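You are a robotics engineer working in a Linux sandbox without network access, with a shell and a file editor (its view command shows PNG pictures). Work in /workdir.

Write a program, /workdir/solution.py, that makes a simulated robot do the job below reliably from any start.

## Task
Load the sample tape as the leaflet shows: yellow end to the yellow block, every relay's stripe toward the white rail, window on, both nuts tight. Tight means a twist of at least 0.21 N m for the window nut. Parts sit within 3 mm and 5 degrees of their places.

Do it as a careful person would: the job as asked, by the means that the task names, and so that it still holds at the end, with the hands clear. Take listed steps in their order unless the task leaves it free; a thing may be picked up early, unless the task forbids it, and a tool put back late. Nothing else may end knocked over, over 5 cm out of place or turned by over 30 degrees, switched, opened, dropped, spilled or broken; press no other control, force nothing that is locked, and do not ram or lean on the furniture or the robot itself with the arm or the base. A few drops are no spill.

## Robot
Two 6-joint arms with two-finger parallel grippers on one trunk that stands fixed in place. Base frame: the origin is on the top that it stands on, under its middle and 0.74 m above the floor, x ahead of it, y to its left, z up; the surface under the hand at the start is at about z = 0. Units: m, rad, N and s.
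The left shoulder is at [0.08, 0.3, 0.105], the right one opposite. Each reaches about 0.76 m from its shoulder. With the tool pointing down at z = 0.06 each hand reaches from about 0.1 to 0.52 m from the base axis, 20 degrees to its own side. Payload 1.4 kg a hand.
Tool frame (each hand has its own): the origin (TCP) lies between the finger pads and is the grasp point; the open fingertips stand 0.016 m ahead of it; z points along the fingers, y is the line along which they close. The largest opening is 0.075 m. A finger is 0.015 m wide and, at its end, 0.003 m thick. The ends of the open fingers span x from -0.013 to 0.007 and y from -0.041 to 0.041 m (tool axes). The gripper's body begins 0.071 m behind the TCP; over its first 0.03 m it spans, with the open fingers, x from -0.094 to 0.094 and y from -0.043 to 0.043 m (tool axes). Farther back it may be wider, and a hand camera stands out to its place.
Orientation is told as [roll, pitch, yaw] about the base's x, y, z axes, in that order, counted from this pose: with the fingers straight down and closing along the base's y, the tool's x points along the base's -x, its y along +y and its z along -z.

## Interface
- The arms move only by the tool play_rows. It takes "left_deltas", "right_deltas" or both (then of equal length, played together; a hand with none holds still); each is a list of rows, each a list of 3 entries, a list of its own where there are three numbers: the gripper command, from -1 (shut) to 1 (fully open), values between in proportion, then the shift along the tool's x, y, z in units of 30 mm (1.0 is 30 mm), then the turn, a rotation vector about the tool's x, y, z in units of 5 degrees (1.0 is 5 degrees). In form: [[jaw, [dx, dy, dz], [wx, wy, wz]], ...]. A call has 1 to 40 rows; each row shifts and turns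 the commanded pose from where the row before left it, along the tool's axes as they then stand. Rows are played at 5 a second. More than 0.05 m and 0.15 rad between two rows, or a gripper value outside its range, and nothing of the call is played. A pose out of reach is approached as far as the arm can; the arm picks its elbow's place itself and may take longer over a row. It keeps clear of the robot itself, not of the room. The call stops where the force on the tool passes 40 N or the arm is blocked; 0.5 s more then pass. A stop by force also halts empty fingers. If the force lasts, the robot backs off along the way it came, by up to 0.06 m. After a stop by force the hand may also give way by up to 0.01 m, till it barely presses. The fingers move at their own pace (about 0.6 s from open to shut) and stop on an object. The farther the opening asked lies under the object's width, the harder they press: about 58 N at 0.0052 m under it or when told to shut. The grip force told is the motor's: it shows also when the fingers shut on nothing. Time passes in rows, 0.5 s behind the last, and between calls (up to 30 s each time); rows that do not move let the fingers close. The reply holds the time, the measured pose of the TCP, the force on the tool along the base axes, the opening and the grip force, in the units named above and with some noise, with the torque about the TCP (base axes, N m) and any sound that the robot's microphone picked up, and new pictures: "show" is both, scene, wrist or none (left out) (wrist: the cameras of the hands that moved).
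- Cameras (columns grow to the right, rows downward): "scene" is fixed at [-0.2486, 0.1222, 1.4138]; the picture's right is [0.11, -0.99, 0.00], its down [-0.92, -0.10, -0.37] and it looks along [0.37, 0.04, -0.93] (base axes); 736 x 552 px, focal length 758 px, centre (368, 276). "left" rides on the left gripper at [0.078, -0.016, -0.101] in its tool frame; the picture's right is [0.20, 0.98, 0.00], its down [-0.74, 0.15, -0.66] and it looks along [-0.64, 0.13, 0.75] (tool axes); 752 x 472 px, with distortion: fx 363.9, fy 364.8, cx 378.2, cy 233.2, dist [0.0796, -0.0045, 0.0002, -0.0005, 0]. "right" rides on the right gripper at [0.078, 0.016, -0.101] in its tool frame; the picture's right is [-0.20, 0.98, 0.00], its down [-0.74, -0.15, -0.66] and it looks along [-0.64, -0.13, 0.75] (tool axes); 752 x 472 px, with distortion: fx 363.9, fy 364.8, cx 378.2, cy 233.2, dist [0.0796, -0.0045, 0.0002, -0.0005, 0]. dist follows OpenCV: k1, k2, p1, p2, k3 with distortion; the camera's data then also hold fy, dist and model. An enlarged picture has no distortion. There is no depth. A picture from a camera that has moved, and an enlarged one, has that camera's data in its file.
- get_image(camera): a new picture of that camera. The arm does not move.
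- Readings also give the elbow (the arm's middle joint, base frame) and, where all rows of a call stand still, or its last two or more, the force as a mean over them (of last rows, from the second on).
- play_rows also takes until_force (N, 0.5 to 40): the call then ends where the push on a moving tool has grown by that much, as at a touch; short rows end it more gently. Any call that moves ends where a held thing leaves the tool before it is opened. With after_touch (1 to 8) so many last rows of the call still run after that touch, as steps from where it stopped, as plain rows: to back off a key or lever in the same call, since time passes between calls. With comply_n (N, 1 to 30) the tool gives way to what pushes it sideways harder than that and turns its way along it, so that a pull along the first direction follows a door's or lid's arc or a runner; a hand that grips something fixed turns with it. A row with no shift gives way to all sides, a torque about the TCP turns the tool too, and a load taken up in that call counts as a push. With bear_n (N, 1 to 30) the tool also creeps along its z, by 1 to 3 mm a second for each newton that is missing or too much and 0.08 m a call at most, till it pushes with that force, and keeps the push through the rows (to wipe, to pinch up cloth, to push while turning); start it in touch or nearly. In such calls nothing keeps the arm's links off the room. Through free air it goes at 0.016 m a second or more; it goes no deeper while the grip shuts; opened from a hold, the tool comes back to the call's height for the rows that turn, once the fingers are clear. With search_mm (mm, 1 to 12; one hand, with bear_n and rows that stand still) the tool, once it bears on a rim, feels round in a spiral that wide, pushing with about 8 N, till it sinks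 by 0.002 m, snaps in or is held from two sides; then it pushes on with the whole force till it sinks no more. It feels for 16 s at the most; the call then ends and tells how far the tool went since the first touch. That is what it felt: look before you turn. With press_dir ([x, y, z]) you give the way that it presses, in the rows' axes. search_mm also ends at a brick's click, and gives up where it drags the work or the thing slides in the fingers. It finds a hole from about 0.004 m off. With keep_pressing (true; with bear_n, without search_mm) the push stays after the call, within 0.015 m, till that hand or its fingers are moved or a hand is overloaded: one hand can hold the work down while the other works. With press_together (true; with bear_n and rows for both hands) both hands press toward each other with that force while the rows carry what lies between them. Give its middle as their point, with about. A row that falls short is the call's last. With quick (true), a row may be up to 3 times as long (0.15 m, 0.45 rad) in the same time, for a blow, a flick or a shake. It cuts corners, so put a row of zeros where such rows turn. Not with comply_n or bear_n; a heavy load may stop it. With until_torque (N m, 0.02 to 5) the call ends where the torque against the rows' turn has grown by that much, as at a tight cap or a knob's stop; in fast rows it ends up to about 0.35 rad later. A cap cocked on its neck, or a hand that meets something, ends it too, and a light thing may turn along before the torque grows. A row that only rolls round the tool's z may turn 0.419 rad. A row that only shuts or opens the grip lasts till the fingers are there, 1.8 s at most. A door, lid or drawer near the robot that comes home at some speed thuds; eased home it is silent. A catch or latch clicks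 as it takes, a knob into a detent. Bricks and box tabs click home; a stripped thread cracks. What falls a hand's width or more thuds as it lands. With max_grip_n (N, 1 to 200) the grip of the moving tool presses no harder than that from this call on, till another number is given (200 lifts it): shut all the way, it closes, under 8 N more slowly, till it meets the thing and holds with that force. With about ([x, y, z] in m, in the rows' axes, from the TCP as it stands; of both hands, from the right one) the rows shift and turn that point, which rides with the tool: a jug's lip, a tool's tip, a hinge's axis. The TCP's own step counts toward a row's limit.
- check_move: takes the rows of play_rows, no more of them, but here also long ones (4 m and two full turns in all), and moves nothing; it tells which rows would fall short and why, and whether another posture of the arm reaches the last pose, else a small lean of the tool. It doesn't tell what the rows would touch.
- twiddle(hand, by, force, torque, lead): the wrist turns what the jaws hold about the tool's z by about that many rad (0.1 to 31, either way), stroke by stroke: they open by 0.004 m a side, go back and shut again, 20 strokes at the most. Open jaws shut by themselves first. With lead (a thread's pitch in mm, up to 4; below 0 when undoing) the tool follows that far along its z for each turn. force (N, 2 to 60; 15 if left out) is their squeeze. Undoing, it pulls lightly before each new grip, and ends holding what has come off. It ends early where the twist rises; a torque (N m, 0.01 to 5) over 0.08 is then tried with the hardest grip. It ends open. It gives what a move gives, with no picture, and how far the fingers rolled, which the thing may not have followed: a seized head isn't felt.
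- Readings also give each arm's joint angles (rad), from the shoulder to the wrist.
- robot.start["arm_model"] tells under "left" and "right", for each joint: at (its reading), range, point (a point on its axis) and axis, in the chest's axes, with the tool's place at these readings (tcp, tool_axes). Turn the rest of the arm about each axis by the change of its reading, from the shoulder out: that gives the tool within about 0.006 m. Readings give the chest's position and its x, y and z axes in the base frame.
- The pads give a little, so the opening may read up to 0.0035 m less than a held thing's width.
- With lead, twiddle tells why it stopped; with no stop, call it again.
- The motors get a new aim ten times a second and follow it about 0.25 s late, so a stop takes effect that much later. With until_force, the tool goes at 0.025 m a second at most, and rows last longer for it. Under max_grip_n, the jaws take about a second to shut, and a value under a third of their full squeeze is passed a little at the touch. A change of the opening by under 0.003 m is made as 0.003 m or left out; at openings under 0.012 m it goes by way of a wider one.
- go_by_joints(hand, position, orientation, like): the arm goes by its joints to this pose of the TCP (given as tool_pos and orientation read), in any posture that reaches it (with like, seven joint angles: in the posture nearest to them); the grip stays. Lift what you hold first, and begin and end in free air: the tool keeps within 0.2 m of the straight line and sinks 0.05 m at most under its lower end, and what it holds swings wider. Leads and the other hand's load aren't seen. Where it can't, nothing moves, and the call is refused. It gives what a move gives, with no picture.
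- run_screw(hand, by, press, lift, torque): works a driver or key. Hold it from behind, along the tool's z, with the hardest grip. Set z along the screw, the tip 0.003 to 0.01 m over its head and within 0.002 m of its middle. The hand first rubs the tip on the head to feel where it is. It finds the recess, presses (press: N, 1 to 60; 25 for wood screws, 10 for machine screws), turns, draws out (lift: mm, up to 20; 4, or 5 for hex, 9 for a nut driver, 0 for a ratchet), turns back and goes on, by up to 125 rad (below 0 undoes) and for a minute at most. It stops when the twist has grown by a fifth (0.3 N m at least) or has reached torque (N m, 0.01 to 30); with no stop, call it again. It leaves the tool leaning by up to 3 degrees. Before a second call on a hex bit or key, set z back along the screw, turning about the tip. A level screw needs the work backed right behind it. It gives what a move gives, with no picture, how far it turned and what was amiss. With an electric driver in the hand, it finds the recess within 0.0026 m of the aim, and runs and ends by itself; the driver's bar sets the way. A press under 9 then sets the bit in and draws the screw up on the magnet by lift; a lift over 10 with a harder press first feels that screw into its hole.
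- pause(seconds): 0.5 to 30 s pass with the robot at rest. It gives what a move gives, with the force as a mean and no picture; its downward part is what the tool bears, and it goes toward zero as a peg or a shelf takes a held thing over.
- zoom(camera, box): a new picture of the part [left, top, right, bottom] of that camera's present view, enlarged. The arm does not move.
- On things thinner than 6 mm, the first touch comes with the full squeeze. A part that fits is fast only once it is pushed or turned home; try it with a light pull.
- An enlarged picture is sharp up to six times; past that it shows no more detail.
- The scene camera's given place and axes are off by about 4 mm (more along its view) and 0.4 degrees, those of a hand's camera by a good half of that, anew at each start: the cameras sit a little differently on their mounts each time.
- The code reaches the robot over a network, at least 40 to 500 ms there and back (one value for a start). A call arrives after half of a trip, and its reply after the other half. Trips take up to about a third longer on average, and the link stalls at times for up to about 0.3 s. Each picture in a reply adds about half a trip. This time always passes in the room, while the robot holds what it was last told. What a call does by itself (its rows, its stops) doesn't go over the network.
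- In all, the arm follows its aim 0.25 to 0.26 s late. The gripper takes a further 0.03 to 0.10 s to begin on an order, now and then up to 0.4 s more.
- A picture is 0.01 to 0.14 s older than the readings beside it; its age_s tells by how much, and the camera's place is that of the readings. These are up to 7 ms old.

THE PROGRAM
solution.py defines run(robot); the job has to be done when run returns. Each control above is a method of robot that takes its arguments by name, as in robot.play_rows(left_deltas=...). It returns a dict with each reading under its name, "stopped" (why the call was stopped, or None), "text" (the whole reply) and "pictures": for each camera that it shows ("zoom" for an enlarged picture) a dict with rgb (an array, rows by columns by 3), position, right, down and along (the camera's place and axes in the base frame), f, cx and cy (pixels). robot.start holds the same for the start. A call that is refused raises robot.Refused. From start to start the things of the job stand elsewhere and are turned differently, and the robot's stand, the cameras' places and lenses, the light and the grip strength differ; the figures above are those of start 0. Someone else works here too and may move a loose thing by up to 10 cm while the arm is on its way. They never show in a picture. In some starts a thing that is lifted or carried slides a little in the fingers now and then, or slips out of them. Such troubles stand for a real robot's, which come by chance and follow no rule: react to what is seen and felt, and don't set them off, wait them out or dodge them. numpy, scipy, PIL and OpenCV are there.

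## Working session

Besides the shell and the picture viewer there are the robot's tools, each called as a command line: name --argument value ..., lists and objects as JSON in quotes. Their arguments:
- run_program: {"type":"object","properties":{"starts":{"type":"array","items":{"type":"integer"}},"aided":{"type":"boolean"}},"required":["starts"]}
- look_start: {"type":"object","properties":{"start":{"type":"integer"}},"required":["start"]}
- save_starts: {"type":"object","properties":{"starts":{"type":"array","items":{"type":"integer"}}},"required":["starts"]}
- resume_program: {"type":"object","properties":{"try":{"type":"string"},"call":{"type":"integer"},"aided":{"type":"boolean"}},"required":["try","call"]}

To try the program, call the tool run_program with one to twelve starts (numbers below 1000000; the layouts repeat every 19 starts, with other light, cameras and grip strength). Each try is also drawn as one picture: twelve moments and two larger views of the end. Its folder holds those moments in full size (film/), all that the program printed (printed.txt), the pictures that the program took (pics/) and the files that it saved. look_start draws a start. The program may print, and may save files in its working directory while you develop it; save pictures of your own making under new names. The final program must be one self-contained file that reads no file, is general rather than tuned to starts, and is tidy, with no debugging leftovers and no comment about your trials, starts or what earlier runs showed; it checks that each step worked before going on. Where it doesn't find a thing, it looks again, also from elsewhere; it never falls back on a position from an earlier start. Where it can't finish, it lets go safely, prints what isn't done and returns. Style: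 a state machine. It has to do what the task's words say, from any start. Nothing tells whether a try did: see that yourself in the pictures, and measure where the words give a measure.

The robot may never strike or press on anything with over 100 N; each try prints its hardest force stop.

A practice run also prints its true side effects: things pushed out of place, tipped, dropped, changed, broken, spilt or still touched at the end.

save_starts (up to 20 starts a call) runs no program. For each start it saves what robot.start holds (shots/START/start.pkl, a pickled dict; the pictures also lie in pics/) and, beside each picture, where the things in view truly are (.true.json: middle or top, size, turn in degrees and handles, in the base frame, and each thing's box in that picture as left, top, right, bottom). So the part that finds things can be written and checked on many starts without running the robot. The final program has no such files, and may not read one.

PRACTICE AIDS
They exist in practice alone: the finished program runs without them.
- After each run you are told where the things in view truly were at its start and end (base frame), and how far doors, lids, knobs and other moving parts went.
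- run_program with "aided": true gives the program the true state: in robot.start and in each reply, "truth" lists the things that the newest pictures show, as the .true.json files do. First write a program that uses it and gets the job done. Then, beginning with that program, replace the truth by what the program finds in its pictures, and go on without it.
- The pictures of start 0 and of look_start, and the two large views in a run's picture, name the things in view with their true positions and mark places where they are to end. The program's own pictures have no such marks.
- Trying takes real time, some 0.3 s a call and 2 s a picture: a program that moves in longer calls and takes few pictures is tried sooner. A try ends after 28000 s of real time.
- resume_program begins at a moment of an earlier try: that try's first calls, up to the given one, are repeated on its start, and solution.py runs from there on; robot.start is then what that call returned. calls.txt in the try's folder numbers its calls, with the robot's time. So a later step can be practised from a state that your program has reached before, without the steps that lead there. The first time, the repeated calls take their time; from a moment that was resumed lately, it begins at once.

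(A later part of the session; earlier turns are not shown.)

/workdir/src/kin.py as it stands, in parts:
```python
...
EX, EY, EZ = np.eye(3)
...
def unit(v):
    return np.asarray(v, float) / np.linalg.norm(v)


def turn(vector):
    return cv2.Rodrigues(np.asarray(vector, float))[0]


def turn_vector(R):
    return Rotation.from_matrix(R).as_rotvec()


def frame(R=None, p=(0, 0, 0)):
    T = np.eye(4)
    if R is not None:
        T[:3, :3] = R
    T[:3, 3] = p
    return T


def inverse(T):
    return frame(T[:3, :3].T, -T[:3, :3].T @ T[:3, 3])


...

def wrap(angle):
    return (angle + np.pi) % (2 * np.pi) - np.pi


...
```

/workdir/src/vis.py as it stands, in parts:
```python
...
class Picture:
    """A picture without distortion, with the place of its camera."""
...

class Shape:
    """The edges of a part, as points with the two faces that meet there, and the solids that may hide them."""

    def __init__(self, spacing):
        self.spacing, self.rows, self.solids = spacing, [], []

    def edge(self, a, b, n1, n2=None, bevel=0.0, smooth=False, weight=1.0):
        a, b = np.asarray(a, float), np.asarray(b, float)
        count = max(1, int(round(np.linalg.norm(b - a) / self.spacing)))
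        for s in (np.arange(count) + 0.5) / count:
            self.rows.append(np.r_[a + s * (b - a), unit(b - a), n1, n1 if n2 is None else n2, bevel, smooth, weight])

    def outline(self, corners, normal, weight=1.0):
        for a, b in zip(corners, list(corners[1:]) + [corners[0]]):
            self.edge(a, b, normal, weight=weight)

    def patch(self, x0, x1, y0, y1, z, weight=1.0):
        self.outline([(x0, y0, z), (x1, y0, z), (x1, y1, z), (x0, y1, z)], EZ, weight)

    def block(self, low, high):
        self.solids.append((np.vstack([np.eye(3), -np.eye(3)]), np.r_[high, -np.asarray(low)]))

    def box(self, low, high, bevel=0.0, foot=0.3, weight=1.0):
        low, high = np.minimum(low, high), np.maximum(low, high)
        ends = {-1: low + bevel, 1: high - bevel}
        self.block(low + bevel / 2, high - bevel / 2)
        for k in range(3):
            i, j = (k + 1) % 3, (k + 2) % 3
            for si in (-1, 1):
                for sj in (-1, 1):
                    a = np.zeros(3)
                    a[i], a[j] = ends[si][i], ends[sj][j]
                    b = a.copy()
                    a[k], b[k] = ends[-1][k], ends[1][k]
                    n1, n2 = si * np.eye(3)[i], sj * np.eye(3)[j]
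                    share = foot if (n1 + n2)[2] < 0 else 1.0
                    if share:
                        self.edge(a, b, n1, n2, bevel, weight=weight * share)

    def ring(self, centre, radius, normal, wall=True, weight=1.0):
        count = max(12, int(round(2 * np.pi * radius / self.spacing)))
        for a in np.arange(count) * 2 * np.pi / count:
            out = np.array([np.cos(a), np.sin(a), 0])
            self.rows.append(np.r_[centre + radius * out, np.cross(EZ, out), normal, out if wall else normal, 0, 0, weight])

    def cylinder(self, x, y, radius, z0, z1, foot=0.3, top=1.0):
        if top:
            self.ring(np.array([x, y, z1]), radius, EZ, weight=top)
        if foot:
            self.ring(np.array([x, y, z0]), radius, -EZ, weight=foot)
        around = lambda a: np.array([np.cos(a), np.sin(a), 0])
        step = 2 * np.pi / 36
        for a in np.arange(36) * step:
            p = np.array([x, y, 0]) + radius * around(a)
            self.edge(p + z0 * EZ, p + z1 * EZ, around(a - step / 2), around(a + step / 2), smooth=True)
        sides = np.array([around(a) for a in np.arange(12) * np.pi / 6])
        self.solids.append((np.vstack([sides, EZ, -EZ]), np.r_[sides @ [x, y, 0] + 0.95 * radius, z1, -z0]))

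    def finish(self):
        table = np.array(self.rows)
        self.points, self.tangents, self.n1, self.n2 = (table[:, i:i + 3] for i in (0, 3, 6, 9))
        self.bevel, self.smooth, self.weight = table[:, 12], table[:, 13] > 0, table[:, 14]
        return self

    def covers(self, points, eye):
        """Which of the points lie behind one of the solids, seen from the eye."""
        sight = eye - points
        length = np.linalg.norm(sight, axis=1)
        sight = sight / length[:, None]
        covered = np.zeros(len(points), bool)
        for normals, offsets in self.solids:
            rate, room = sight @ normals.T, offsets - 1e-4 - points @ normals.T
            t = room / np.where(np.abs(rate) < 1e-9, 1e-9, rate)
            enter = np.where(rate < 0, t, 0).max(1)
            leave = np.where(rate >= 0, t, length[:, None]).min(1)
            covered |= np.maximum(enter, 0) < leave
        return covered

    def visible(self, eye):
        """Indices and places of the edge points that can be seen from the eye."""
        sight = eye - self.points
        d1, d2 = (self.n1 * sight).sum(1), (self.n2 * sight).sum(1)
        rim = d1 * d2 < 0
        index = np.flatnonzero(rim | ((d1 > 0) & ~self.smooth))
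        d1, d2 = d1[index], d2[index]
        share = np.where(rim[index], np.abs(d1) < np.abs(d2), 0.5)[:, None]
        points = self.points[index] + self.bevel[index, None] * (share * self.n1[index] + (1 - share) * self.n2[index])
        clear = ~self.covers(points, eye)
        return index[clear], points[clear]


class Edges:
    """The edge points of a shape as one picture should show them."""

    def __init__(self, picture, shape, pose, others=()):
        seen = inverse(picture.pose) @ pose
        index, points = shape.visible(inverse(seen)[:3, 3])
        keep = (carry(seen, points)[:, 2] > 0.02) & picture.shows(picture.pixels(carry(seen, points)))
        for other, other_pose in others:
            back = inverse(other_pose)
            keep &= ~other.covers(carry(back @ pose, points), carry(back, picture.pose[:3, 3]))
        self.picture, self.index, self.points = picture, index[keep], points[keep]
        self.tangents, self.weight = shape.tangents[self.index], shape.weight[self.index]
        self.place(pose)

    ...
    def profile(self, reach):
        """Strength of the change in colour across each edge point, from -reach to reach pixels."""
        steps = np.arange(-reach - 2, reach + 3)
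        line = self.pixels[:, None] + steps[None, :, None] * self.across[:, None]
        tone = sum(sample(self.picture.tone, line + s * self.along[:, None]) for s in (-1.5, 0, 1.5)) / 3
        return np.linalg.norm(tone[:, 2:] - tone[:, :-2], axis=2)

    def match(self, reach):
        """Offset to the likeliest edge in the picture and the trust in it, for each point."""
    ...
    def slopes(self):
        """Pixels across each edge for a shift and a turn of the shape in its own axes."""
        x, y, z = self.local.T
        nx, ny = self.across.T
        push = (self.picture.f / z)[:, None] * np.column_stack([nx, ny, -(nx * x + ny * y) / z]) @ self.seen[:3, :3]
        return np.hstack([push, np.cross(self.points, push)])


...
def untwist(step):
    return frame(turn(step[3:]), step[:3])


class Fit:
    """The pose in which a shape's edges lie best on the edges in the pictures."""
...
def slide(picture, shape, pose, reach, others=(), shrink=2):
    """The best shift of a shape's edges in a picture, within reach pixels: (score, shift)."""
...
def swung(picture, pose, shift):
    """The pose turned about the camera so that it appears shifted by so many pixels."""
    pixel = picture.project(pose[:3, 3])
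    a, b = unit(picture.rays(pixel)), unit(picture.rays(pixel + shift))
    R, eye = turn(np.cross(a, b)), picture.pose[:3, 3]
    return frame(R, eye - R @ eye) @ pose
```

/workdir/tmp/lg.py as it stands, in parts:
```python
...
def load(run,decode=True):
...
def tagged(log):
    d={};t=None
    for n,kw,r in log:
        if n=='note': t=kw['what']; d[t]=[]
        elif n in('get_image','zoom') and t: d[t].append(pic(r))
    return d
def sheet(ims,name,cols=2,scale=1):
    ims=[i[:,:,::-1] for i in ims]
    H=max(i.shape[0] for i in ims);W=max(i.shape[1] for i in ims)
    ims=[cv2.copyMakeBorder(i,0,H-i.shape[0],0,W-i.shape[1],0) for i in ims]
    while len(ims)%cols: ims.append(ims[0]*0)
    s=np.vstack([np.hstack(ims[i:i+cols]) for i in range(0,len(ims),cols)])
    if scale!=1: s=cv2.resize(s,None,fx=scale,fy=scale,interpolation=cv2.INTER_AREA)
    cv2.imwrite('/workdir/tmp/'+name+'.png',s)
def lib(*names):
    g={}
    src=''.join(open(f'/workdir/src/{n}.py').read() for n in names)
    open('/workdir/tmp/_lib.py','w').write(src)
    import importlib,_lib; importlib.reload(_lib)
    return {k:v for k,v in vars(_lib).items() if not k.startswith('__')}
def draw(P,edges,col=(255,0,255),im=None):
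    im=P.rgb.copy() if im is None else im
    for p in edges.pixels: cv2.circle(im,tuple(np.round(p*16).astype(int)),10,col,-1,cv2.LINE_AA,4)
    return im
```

View /workdir/tmp/a.png

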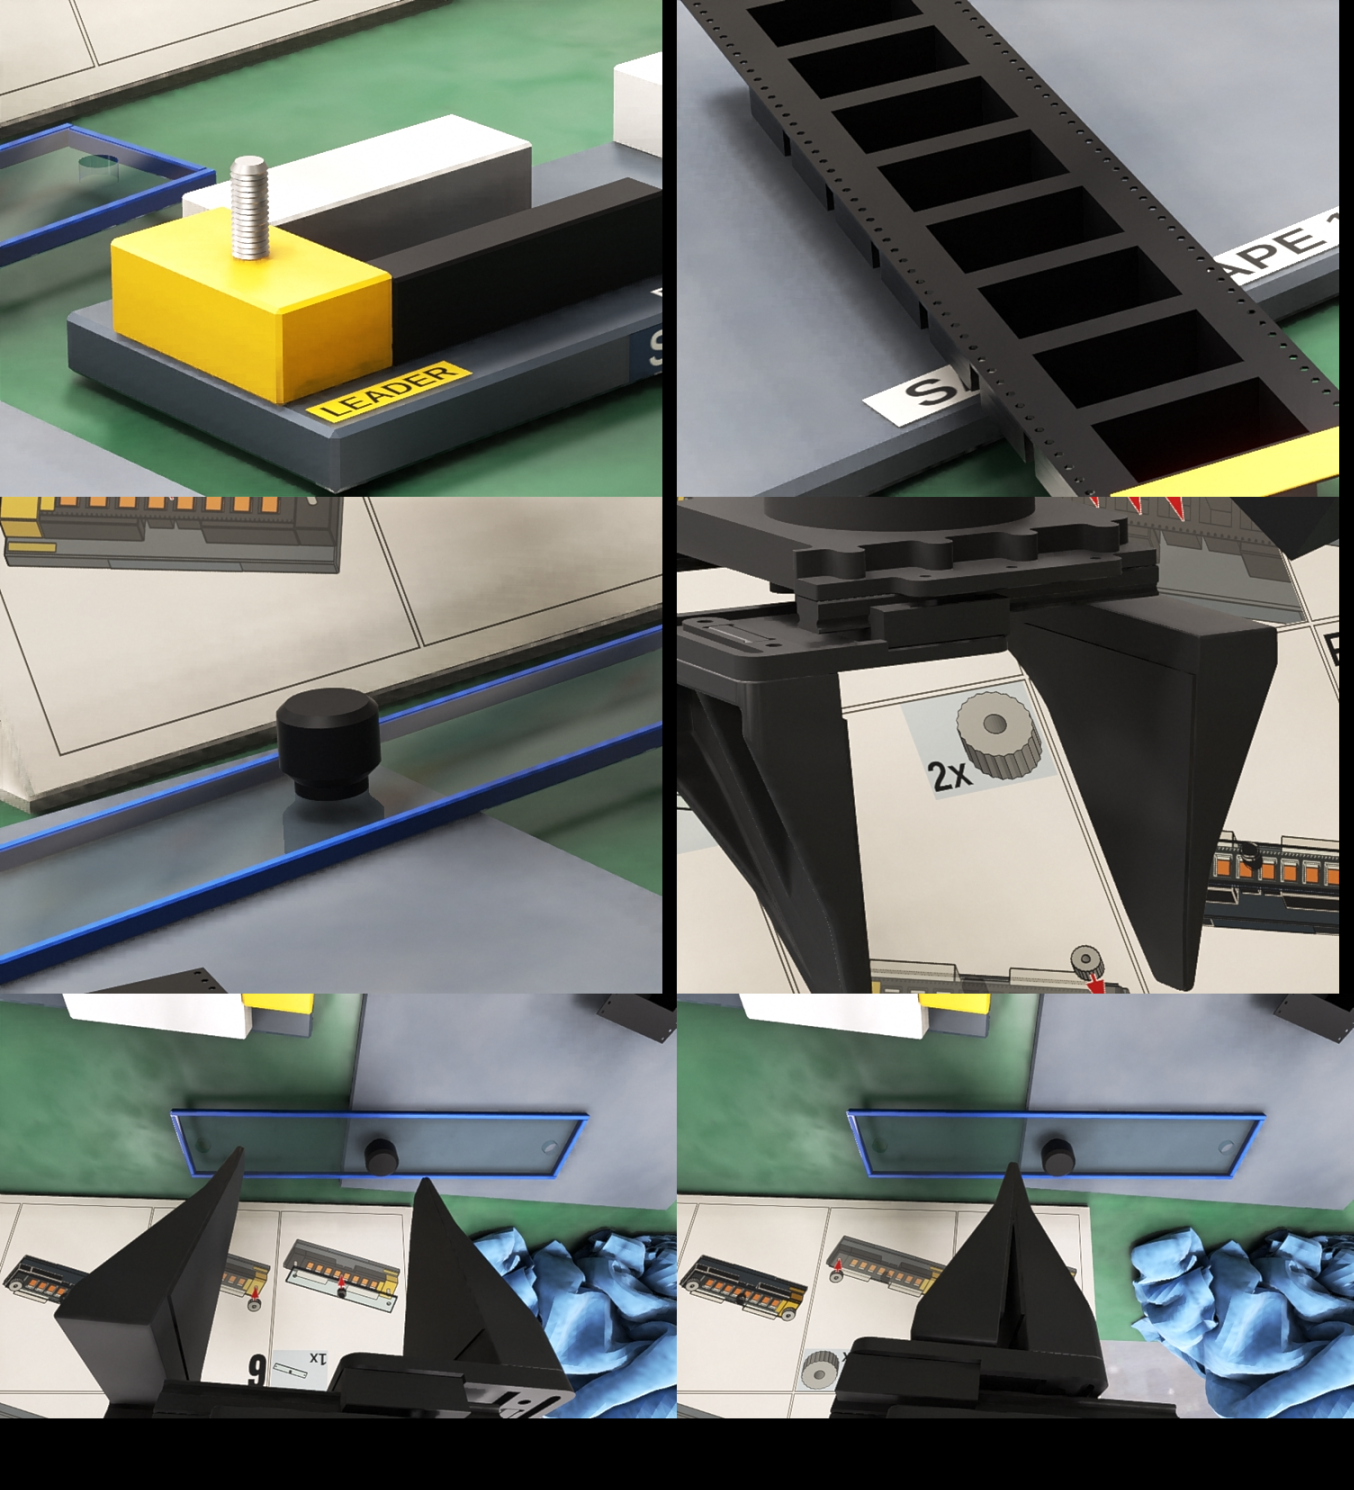

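View /workdir/tmp/b.png

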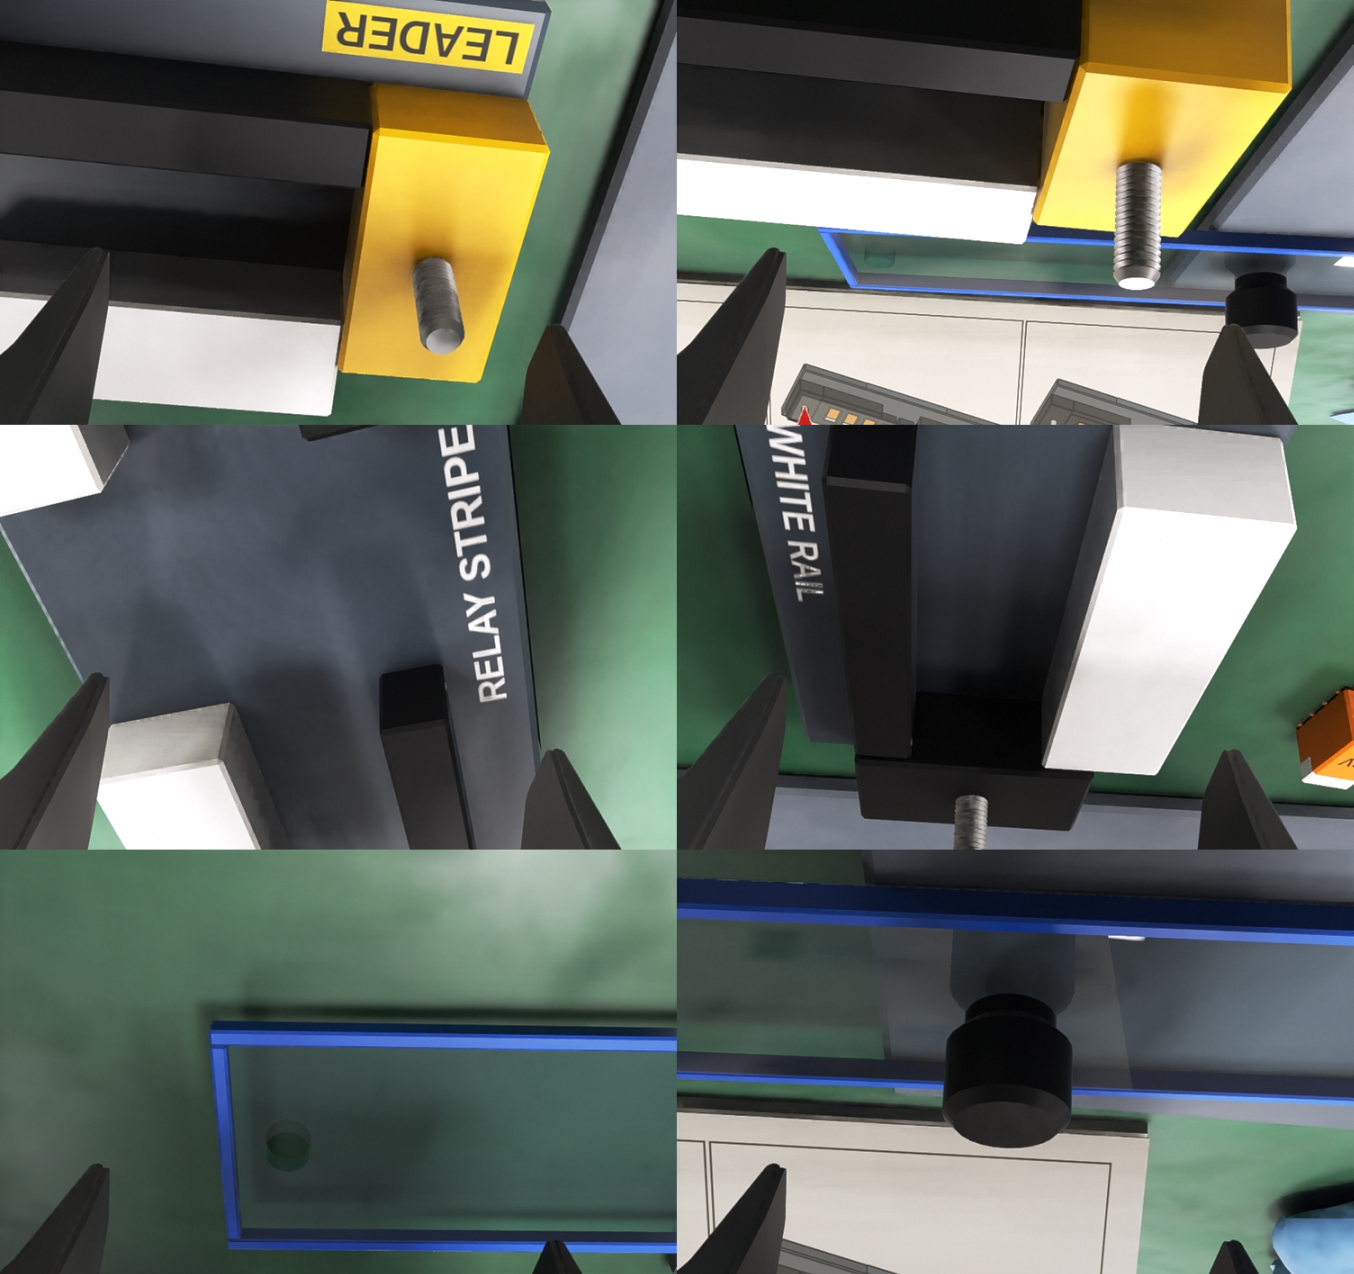

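```bash
cd /workdir; python3 - <<'E'
s=open('src/vis.py').read()
a=s.index('class Shape:'); b=s.index('    def covers(')
s=s[:a]+'''class Shape:
    """A part's edges, as points with the two faces that meet there, and its solids. It is drawn up in millimetres."""

    def __init__(self, spacing):
        self.spacing, self.rows, self.solids = spacing, [], []

    def edge(self, a, b, n1, n2=None, weight=1.0, smooth=False):
        a, b = np.asarray(a, float), np.asarray(b, float)
        count = max(1, int(round(np.linalg.norm(b - a) / self.spacing)))
        for s in (np.arange(count) + 0.5) / count:
            self.rows.append(np.r_[(a + s * (b - a)) / 1000, unit(b - a), n1, n1 if n2 is None else n2, smooth, weight])

    def outline(self, corners, normal, weight=1.0):
        for a, b in zip(corners, list(corners[1:]) + [corners[0]]):
            self.edge(a, b, normal, weight=weight)

    def patch(self, x0, x1, y0, y1, z, weight=1.0):
        self.outline([(x0, y0, z), (x1, y0, z), (x1, y1, z), (x0, y1, z)], EZ, weight)

    def block(self, low, high):
        self.solids.append((np.vstack([np.eye(3), -np.eye(3)]), np.r_[np.maximum(low, high), -np.minimum(low, high)] / 1000))

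    def box(self, low, high, bevel=0.0, foot=0.3, weight=1.0):
        low, high = np.minimum(low, high), np.maximum(low, high)
        ends = {-1: low + bevel, 1: high - bevel}
        self.block(low + bevel / 2, high - bevel / 2)
        for k in range(3):
            i, j = (k + 1) % 3, (k + 2) % 3
            for si, sj in ((-1, -1), (-1, 1), (1, -1), (1, 1)):
                a = np.zeros(3)
                a[i], a[j] = ends[si][i], ends[sj][j]
                b = a.copy()
                a[k], b[k] = ends[-1][k], ends[1][k]
                n1, n2 = si * np.eye(3)[i], sj * np.eye(3)[j]
                share = weight * (foot if (n1 + n2)[2] < 0 else 1.0)
                if share and bevel:
                    for n in (n1, n2):
                        self.edge(a + bevel * n, b + bevel * n, n, unit(n1 + n2), share)
                elif share:
                    self.edge(a, b, n1, n2, share)

    def ring(self, x, y, z, radius, face1, face2, weight=1.0):
        """A circle between two faces, each given by the outward and the upward part of its normal."""
        count = max(12, int(round(2 * np.pi * radius / self.spacing)))
        for out in map(around, np.arange(count) * 2 * np.pi / count):
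            normals = [unit(r * out + h * EZ) for r, h in (face1, face2)]
            self.rows.append(np.r_[(np.array([x, y, z]) + radius * out) / 1000, np.cross(EZ, out), normals[0], normals[1], 0, weight])

    def lathe(self, x, y, profile, weights):
        """A round body from its (radius, height) points, lowest first, with a weight for the circle at each."""
        faces = [(0, -1)] + [(z1 - z0, r0 - r1) for (r0, z0), (r1, z1) in zip(profile, profile[1:])] + [(0, 1)]
        for k, (radius, z) in enumerate(profile):
            if weights[k]:
                self.ring(x, y, z, radius, faces[k], faces[k + 1], weights[k])
        step, axis = np.pi / 24, np.array([x, y, 0])
        sides = np.array([around(a) for a in np.arange(12) * np.pi / 6])
        for (r0, z0), (r1, z1) in zip(profile, profile[1:]):
            if r0 == r1:
                for a in np.arange(48) * step:
                    p = axis + r0 * around(a)
                    self.edge(p + z0 * EZ, p + z1 * EZ, around(a - step / 2), around(a + step / 2), smooth=True)
                self.solids.append((np.vstack([sides, EZ, -EZ]), np.r_[sides @ axis + 0.95 * r0, z1, -z0] / 1000))

    def finish(self):
        table = np.array(self.rows)
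        self.points, self.tangents, self.n1, self.n2 = (table[:, i:i + 3] for i in (0, 3, 6, 9))
        self.smooth, self.weight = table[:, 12] > 0, table[:, 13]
        return self

'''+s[b:]
a=s.index('    def visible('); b=s.index('class Edges')
s=s[:a]+'''    def visible(self, eye):
        """Indices of the edge points that can be seen from the eye."""
        sight = eye - self.points
        d1, d2 = (self.n1 * sight).sum(1), (self.n2 * sight).sum(1)
        index = np.flatnonzero((d1 * d2 < 0) | ((d1 > 0) & ~self.smooth))
        return index[~self.covers(self.points[index], eye)]


'''+s[b:]
s=s.replace("index, points = shape.visible(inverse(seen)[:3, 3])\n","index = shape.visible(inverse(seen)[:3, 3])\n        points = shape.points[index]\n")
open('src/vis.py','w').write(s)
s=open('src/kin.py').read()
s=s.replace("def wrap(","def around(angle):\n    return np.array([np.cos(angle), np.sin(angle), 0.0])\n\n\ndef wrap(")
open('src/kin.py','w').write(s)
E
cat > tmp/geo.py <<'E'
from lg import *
globals().update(lib('kin','vis'))
np.set_printoptions(precision=2,suppress=True,linewidth=170)
def bundle(build,P0,pics,poses,fixed,iters=(8,6,4,3,3,2,2),groups=None):
    import _lib
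    p=dict(P0); keys=[k for k in p if k not in fixed]
    for reach in iters:
        counts=[]
        def rec(x): c=round(x); counts.append(c); return c
        _lib.round=rec; S=build(p)
        def rebuild(q):
            it=iter(counts); _lib.round=lambda x: next(it); s=build(q); return s
        dS={k:rebuild(dict(p,**{k:p[k]+0.01})) for k in keys}; del _lib.round
        n=len(keys); gi=groups or list(range(len(pics))); N=n+6*(max(gi)+1); A=[];bb=[];W=[]
        for i,P,T in zip(gi,pics,poses):
            e=Edges(P,S,T)
            if len(e.index)<3: continue
            off,tr=e.match(reach); J=e.slopes()
            M=np.zeros((len(off),N)); M[:,n+6*i:n+6*i+6]=J
            for j,k in enumerate(keys):
                M[:,j]=(J[:,:3]*(dS[k].points[e.index]-e.points)/0.01).sum(1)
            A.append(M);bb.append(off);W.append(tr*e.weight)
        A=np.vstack(A);bb=np.concatenate(bb);W=np.concatenate(W); x=np.zeros(N)
        for _ in range(5):
            w=W/(1+((bb-A@x)/(0.35*reach))**2)**2
            H=A.T@(A*w[:,None])+np.diag([0.5]*n+[10]*(N-n)); x=np.linalg.solve(H,A.T@(w*bb))
        for j,k in enumerate(keys): p[k]+=x[j]
        poses=[T@untwist(x[n+6*i:n+6*i+6]) for i,T in zip(gi,poses)]
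    print({k:round(float(v),2) for k,v in p.items()}, 'rms',round(np.sqrt((w*(bb-A@x)**2).sum()/w.sum()),3))
    return p,poses
def hide_fingers(P,side='left'):
    polys=[np.array([(30,350),(205,200),(250,150),(278,152),(274,200),(235,400),(235,472),(30,472)]),np.array([(445,472),(452,220),(470,188),(486,192),(515,245),(660,420),(660,472)]),np.array([(100,472),(150,400),(380,370),(700,400),(700,472)])]
    for q in polys:
        q=(q-[378.2,233.2])/364*[1 if side=='left' else -1,1]*P.f+P.centre
        cv2.fillPoly(P.hidden,[q.astype(np.int32)],1)
def start_fit(P,S,T0,yaws=(-4,-2,0,2,4),reach=70):
    best=None
    for yaw in yaws:
        T=T0@frame(turn(EZ*np.radians(yaw)))
        sc,sh=slide(P,S,T,reach)
        f=Fit([P],S,swung(P,T,sh),reaches=(14,10,8,6,5,4,3,2))
        if best is None or f.score>best.score: best=f
    return best
E
cat > tmp/geo_jig.py <<'E'
from geo import *
P0=dict(L=138,W=45,p0=3,ph=15,pb=1.5,bi=106.5,bo=136.5,bw=28,bh=36,wx=26,wi=15.5,wo=43,wh=35,we=106.5,kx=26,ki=15.5,ko=28,kh=35,sx=122,sr=4,sh=58.5,sc=1.2,tr=3,bev=1,rb=.8,lx0=-135,lx1=-98,ly0=-41.5,ly1=-32.5)
def build(p):
    g=type('g',(),p)
    s=Shape(3)
    s.box((-g.L,-g.W,g.p0),(g.L,g.W,g.ph),g.pb,foot=0.3)
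    for sg in(-1,1):
        s.box((sg*g.bi,-g.bw,g.ph-2),(sg*g.bo,g.bw,g.bh),g.bev,foot=0)
        s.box((sg*g.wx,g.wi,g.ph-2),(sg*g.we,g.wo,g.wh),g.rb,foot=0)
        s.box((sg*g.kx,-g.ki,g.ph-2),(sg*g.we,-g.ko,g.kh),g.rb,foot=0)
        s.lathe(sg*g.sx,0,[(g.sr,g.bh),(g.sr,g.sh-g.sc),(g.tr,g.sh)],(.3,.5,1))
    s.patch(g.lx0,g.lx1,g.ly0,g.ly1,g.ph)
    return s.finish()
S=build(P0);pics=[];poses=[];groups=[];T0s=[]
for run,T0,n in((5,frame(turn(EZ*np.radians(-91)),(0.28,0.239,0)),7),(6,frame(turn(EZ*np.radians(-91)),(0.319,0.144,0)),10)):
    d=tagged(load(run))
    for k in range(n):
        P=Picture(d[f'jig{k}'][1]); hide_fingers(P)
        best=start_fit(P,S,T0); g=len(set(groups))
        pics.append(P);poses.append(best.pose);groups.append(g);T0s.append(T0)
        if run==6:
            P=Picture(d[f'jig{k}'][0]); hide_fingers(P);pics.append(P);poses.append(best.pose);groups.append(g);T0s.append(T0)
g+=1
P=Picture(d['sj-0.1'][0]);best=start_fit(P,S,T0,(0,),120);pics.append(P);poses.append(best.pose);groups.append(g);T0s.append(T0)
d4=cv2.imread(sorted(glob.glob('../runs/004_start2/pics/*zoom.png'))[4])[:,:,::-1]
import json;j=json.load(open(sorted(glob.glob('../runs/004_start2/pics/*zoom.json'))[4]));j['rgb']=np.ascontiguousarray(d4)
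T0=frame(turn(EZ*np.radians(-90)),(0.29,0.13,0));P=Picture(j);best=start_fit(P,S,T0,(0,),60);pics.append(P);poses.append(best.pose);groups.append(g+1);T0s.append(T0)
p,poses=bundle(build,P0,pics,poses,['L','ph'],iters=(8,8,6,6,6,5,5,4,4,4,3,3,3,2,2),groups=groups)
S=build(p)
for i,(P,T,T0) in enumerate(zip(pics,poses,T0s)):
    if i and groups[i]==groups[i-1]: continue
    true=T0@inverse(T)@P.pose
    print(round(Fit([P],S,T,reaches=(2,2)).score,2),(true[:3,3]-P.pose[:3,3])*1000,np.degrees(turn_vector(true[:3,:3]@P.pose[:3,:3].T)))
sheet([draw(pics[i],Edges(pics[i],S,poses[i])) for i in (8,26,-2,-1)],'a')
E
cd tmp; time python3 geo_jig.py
```

```text
{'L': 138.0, 'W': 45.04, 'p0': 0.96, 'ph': 15.0, 'pb': 1.52, 'bi': 106.49, 'bo': 138.01, 'bw': 28.04, 'bh': 36.55, 'wx': 25.92, 'wi': 15.1, 'wo': 43.1, 'wh': 34.02, 'we': 106.56, 'kx': 26.03, 'ki': 15.28, 'ko': 27.18, 'kh': 34.78, 'sx': 121.95, 'sr': 3.97, 'sh': 57.64, 'sc': 1.67, 'tr': 2.99, 'bev': 1.03, 'rb': -0.0, 'lx0': -136.49, 'lx1': -100.46, 'ly0': -41.52, 'ly1': -32.45} rms 0.231
0.83 [1.25 5.76 1.13] [ 0.06  0.08 -2.67]
0.83 [2.03 5.49 1.62] [-0.39  0.21 -2.87]
0.83 [1.7  5.43 0.29] [ 0.36  0.13 -2.75]
0.82 [ 7.11 -4.53  1.71] [ 0.8  -0.29 -2.51]
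0.78 [-8.35 -0.09  2.22] [-0.37 -0.27 -3.05]
0.76 [0.39 6.16 1.58] [ 1.04  0.32 -2.52]
0.77 [-7.58  0.63  2.17] [-0.73 -0.42 -3.05]
0.82 [-8.89  8.59 -1.87] [ 1.02 -1.58 -5.84]
0.79 [-9.46  6.91 -3.39] [ 0.32 -2.26 -5.9 ]
0.8 [-9.54  6.16 -3.87] [ 2.37 -2.08 -5.22]
0.78 [-8.7   7.29 -3.82] [ 3.98 -1.84 -4.27]
0.73 [-8.43  5.9  -4.42] [ 3.18 -2.07 -4.31]
0.83 [-19.74  -6.71  -2.5 ] [ 1.22 -1.62 -6.22]
0.81 [-18.88  -6.94  -1.76] [ 0.96 -1.98 -5.93]
0.78 [ 9.2  -1.4   0.76] [-0.03 -2.53 -5.73]
0.71 [ 9.35 -2.65  1.69] [ 0.33 -2.35 -6.16]
0.68 [10.03 -1.03  0.08] [ 0.65 -4.85 -5.16]
0.71 [-1.82  0.38 -1.25] [-0.36  0.1   0.13]
0.86 [-2.23  0.64 -5.14] [ 0.12 -0.15  0.13]
real	0m27.266s
user	0m29.184s
sys	0m0.631s
```

View /workdir/tmp/a.png

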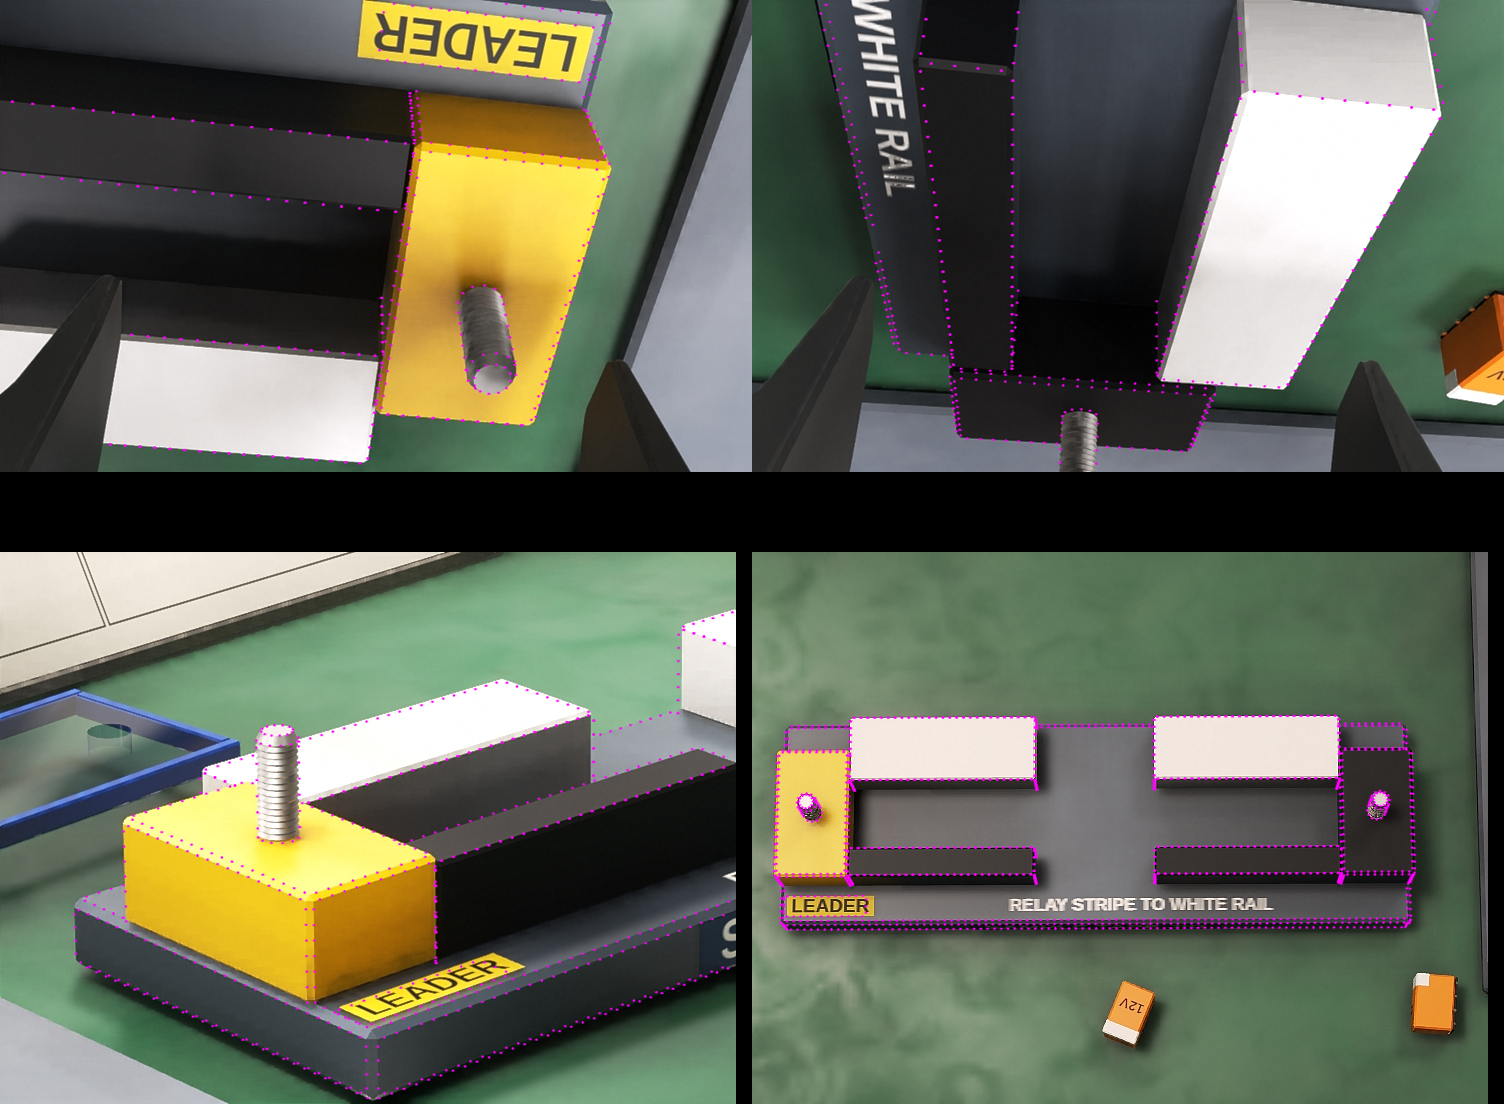

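```bash
cd /workdir/tmp; python3 - <<'E'
s=open('geo_jig.py').read()
import re
s=re.sub(r"P0=dict\(.*\)\n","P0=dict(L=138,W=45,p0=2,ph=16,pb=1.5,bi=106.5,bo=138,bw=28,bh=37.5,wx=26,wi=15,wo=43,wh=35.8,we=106.5,kx=26,ki=15,ko=27,kh=35.8,sx=122,sr=4,sh=58.7,sc=1.6,tr=3,bev=1,rb=.8,lx0=-136.5,lx1=-100.5,ly0=-41.5,ly1=-32.5)\n",s,1)
s=s.replace("iters=(8,8,6,6,6,5,5,4,4,4,3,3,3,2,2)","iters=(3,3,2,2,2,2,2,2)")
open('geo_jig.py','w').write(s)
E
python3 geo_jig.py | head -8
cat > geo_strip.py <<'E'
from geo import *
P0=dict(L=106,W=22,h=21,pitch=24,px=9,py=13,x0=0,lab0=-106,lab1=-96,lw=17,ox=10,oy=14,t=.5)
def build(p):
    g=type('g',(),p)
    s=Shape(2)
    s.patch(-g.L,g.L,-g.W,g.W,g.h); s.block((-g.L,-g.W,g.h-g.t),(g.L,g.W,g.h))
    for k in range(8):
        c=g.x0+(k-3.5)*g.pitch
        s.patch(c-g.px,c+g.px,-g.py,g.py,g.h)
        s.box((c-g.ox,-g.oy,0),(c+g.ox,g.oy,g.h-g.t-.5),foot=1)
    s.edge((g.lab1,-g.lw,g.h),(g.lab1,g.lw,g.h),EZ)
    for sg in(-1,1): s.edge((-g.L,sg*g.lw,g.h),(g.lab1,sg*g.lw,g.h),EZ)
    return s.finish()
S=build(P0);pics=[];poses=[];groups=[]
for run,T0,n in((5,frame(turn(EZ*np.radians(-107+2.7)),(0.281,0.516,0.008)),5),(6,frame(turn(EZ*np.radians(-13+5.8)),(0.239,0.466,0.008)),9)):
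    d=tagged(load(run))
    for k in range(n):
        P=Picture(d[f'strip{k}'][1]); hide_fingers(P)
        best=start_fit(P,S,T0,reach=50); g=len(set(groups)); print(k,round(best.score,2),end='; ')
        if best.score<0.45: continue
        pics.append(P);poses.append(best.pose);groups.append(g)
        if run==6:
            P=Picture(d[f'strip{k}'][0]); hide_fingers(P);pics.append(P);poses.append(best.pose);groups.append(g)
p,poses=bundle(build,P0,pics,poses,['pitch','h','lab0','t'],iters=(8,8,6,6,6,5,5,4,4,4,3,3,3,2,2),groups=groups)
S=build(p)
print([round(Fit([P],S,T,reaches=(2,2)).score,2) for P,T in zip(pics,poses)])
sheet([draw(pics[i],Edges(pics[i],S,poses[i])) for i in (0,2,-3,-1)],'a')
E
python3 geo_strip.py
```

```text
{'L': 138.0, 'W': 45.04, 'p0': 2.0, 'ph': 16.0, 'pb': 1.52, 'bi': 106.51, 'bo': 138.01, 'bw': 28.04, 'bh': 37.48, 'wx': 25.95, 'wi': 15.12, 'wo': 43.18, 'wh': 35.79, 'we': 106.63, 'kx': 26.01, 'ki': 15.2, 'ko': 27.16, 'kh': 35.84, 'sx': 121.98, 'sr': 3.98, 'sh': 58.55, 'sc': 1.68, 'tr': 3.0, 'bev': 1.02, 'rb': 0.8, 'lx0': -136.47, 'lx1': -100.3, 'ly0': -41.5, 'ly1': -32.46} rms 0.264
0.76 [1.36 5.72 2.07] [ 0.08  0.1  -2.67]
0.79 [1.47 5.46 2.29] [-0.35  0.02 -2.89]
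0.77 [1.15 5.25 0.92] [ 0.4  -0.06 -2.71]
0.7 [ 7.64 -4.52  2.54] [ 0.77 -0.16 -2.53]
0.7 [-5.62 -2.25  0.17] [ 0.43  0.19 -2.64]
0.69 [0.16 6.24 2.21] [ 1.03  0.17 -2.53]
0.71 [-7.45  0.62  3.07] [-0.71 -0.38 -3.02]
0 0.71; 1 0.71; 2 0.73; 3 0.67; 4 0.59; 0 0.78; 1 0.54; 2 0.82; 3 0.81; 4 0.77; 5 0.4; 6 0.79; 7 0.42; 8 0.56; {'L': 106.04, 'W': 22.04, 'h': 21.0, 'pitch': 24.0, 'px': 9.31, 'py': 13.29, 'x0': 0.06, 'lab0': -106.0, 'lab1': -94.24, 'lw': 18.08, 'ox': 9.84, 'oy': 13.8, 't': 0.5} rms 0.204
[0.95, 0.94, 0.86, 0.9, 0.94, 0.87, 0.89, 0.65, 0.65, 0.82, 0.92, 0.89, 0.9, 0.91, 0.9, 0.85, 0.89, 0.58, 0.4]<stdin>:3: DeprecationWarning: 'count' is passed as positional argument
```

View /workdir/tmp/a.png

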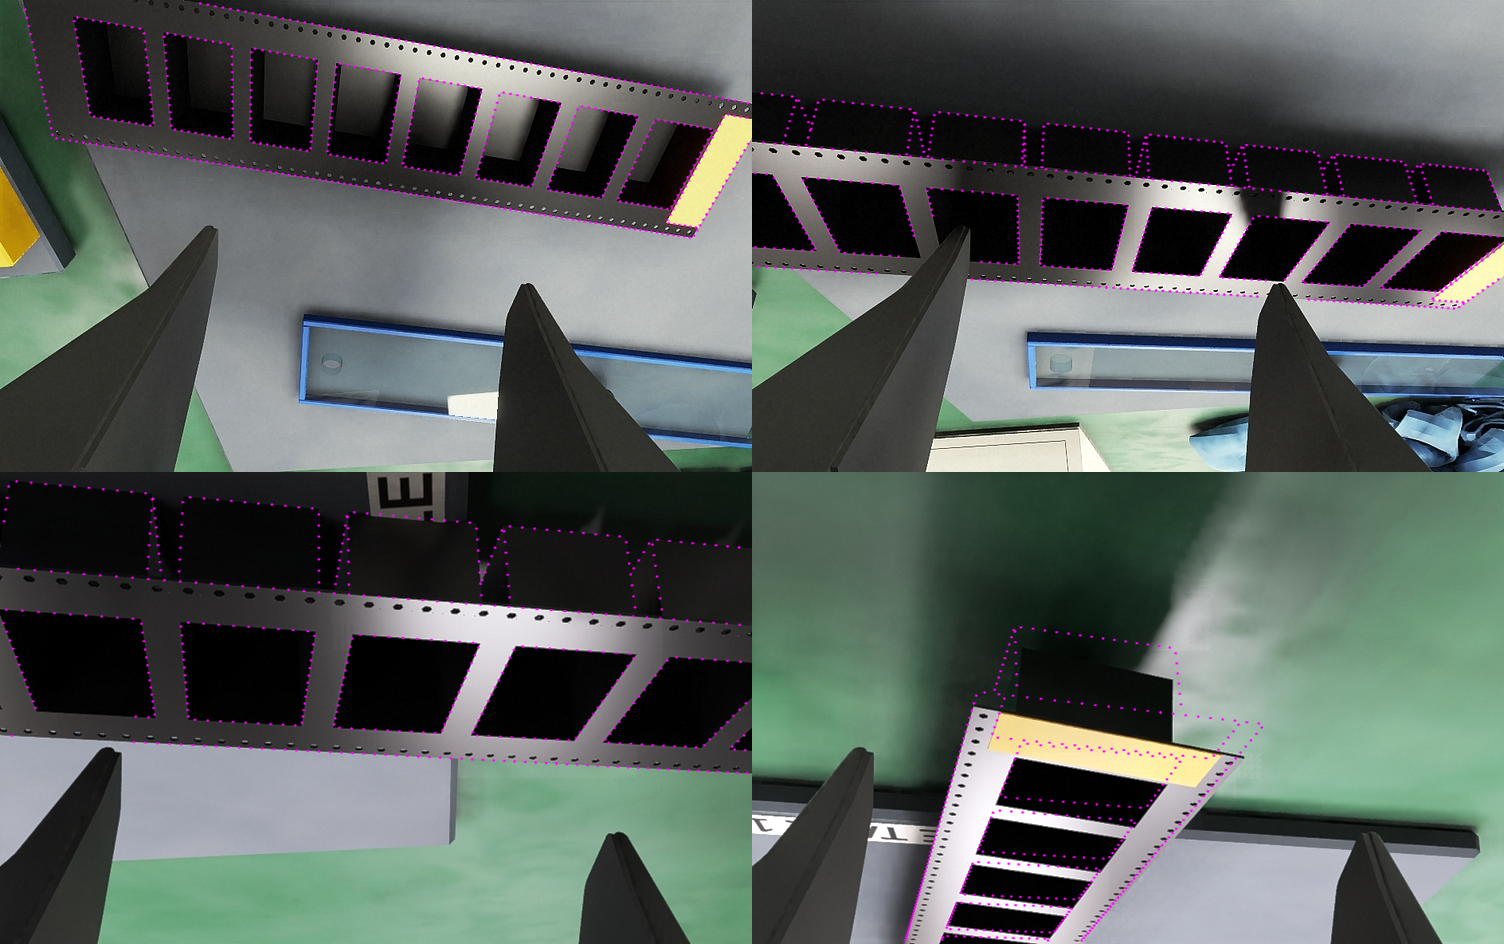

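```bash
cd /workdir
cd tmp; cat > geo_rest.py <<'E'
from geo import *
out=[]
# window
P0=dict(L=136,W=26,h=5.2,rim=2.5,bev=.5,hx=122,hr=5,hz=5,nr=7,nh=9,kr=10,k0=11,k1=23,kt=8,kh=25)
def build(p):
    g=type('g',(),p); s=Shape(2)
    for sg in(-1,1):
        s.box((-g.L,sg*g.W,0),(g.L,sg*(g.W-g.rim),g.h),g.bev,foot=1)
        s.box((sg*g.L,-g.W+g.rim,0),(sg*(g.L-g.rim),g.W-g.rim,g.h),g.bev,foot=1)
        s.ring(sg*g.hx,0,g.hz,g.hr,(0,1),(0,1))
    s.lathe(0,0,[(g.nr,g.hz),(g.nr,g.nh),(g.kr,g.k0),(g.kr,g.k1),(g.kt,g.kh)],(1,0,1,1,1))
    return s.finish()
S=build(P0);pics=[];poses=[];groups=[]
d=tagged(load(6));T0=frame(turn(EZ*np.radians(-85+5.8)),(0.434,0.331,0.008))
for k in range(6):
    P=Picture(d[f'win{k}'][1]); hide_fingers(P)
    best=start_fit(P,S,T0,reach=80); g=len(set(groups)); print(k,round(best.score,2),end='; ')
    if best.score<0.4: continue
    pics.append(P);poses.append(best.pose);groups.append(g)
    P=Picture(d[f'win{k}'][0]); hide_fingers(P);pics.append(P);poses.append(best.pose);groups.append(g)
for P in (Picture(d['swin'][0]),Picture(d['fingleft-1'][0]),Picture(d['fingleft1'][0])):
    if P.f<1000: hide_fingers(P)
    best=start_fit(P,S,T0 if P.f<1000 else T0@frame(turn(EZ*np.radians(-5.8))),reach=60);print(round(best.score,2),end='; ');pics.append(P);poses.append(best.pose);groups.append(len(set(groups)))
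p,poses=bundle(build,P0,pics,poses,['L','hx','nh','bev'],iters=(6,5,4,4,3,3,3,2,2,2),groups=groups)
S=build(p); print([round(Fit([P],S,T,reaches=(2,2)).score,2) for P,T in zip(pics,poses)])
out+=[draw(pics[i],Edges(pics[i],S,poses[i])) for i in (1,-3)]
# relay
P0=dict(x=8,y=12,z0=1,h=18,bev=.7,s=7,sz=13)
def build(p):
    g=type('g',(),p); s=Shape(1)
    s.box((-g.x,-g.y,g.z0),(g.x,g.y,g.h),g.bev,foot=1)
    s.edge((-g.x,g.s,g.h),(g.x,g.s,g.h),EZ); s.edge((-g.x,g.y,g.sz),(g.x,g.y,g.sz),EY)
    for sg in(-1,1):
        s.edge((sg*g.x,g.s,g.sz),(sg*g.x,g.s,g.h),sg*EX); s.edge((sg*g.x,g.s,g.sz),(sg*g.x,g.y,g.sz),sg*EX)
    return s.finish()
S=build(P0);pics=[];poses=[]
d=tagged(load(5))
for k,c,yaw in (('small4',(0.337,-0.05,0.008),-99),('small5',(0.337,-0.05,0.008),-99),('small0',(0.333,-0.116,0.008),-171),('small1',(0.333,-0.116,0.008),-171)):
    P=Picture(d[k][1]); hide_fingers(P,'right')
    best=start_fit(P,S,frame(turn(EZ*np.radians(yaw)),c),reach=100); print(round(best.score,2),end='; '); pics.append(P);poses.append(best.pose)
p,poses=bundle(build,P0,pics,poses,['y','h'],iters=(4,4,3,3,3,2,2,2))
S=build(p); out+=[draw(pics[i],Edges(pics[i],S,poses[i])) for i in (0,3)]
# nut
P0=dict(r=14,h=18,z0=6,hr=4.2,cr=9)
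def build(p):
    g=type('g',(),p); s=Shape(.7)
    s.lathe(0,0,[(g.cr,0),(g.cr,g.z0-.01),(g.r,g.z0),(g.r,g.h)],(1,0,1,1)); s.ring(0,0,g.h,g.hr,(0,1),(0,1),2)
    return s.finish()
S=build(P0);pics=[];poses=[]
for k in ('small0','small1'):
    P=Picture(d[k][1]); hide_fingers(P,'right')
    best=start_fit(P,S,frame(None,(0.335,-0.171,0.008)),(0,),reach=100); print(round(best.score,2),end='; '); pics.append(P);poses.append(best.pose)
p,poses=bundle(build,P0,pics,poses,['r','h'],iters=(10,10,8,8,6,6,6,5))
S=build(p); out+=[draw(pics[i],Edges(pics[i],S,poses[i])) for i in (0,1)]
sheet(out,'a',scale=.9)
E
python3 geo_rest.py
```

```text
0 0.64; 1 0.54; 2 0.51; 3 0.55; 4 0.53; 5 0.32; 0.71; 0.71; 0.74; {'L': 136.0, 'W': 26.15, 'h': 5.13, 'rim': 3.09, 'bev': 0.5, 'hx': 122.0, 'hr': 4.78, 'hz': 4.87, 'nr': 7.83, 'nh': 9.0, 'kr': 10.74, 'k0': 10.72, 'k1': 22.64, 'kt': 8.9, 'kh': 24.73} rms 0.305
[0.79, 0.84, 0.73, 0.74, 0.52, 0.43, 0.52, 0.49, 0.51, 0.41, 0.82, 0.83, 0.84]
0.57; 0.54; 0.73; 0.54; {'x': 7.97, 'y': 12.0, 'z0': 1.46, 'h': 18.0, 'bev': 0.81, 's': 6.59, 'sz': 12.6} rms 0.261
0.59; 0.61; {'r': 14.0, 'h': 18.0, 'z0': 6.48, 'hr': 4.06, 'cr': 7.06} rms 0.667
```

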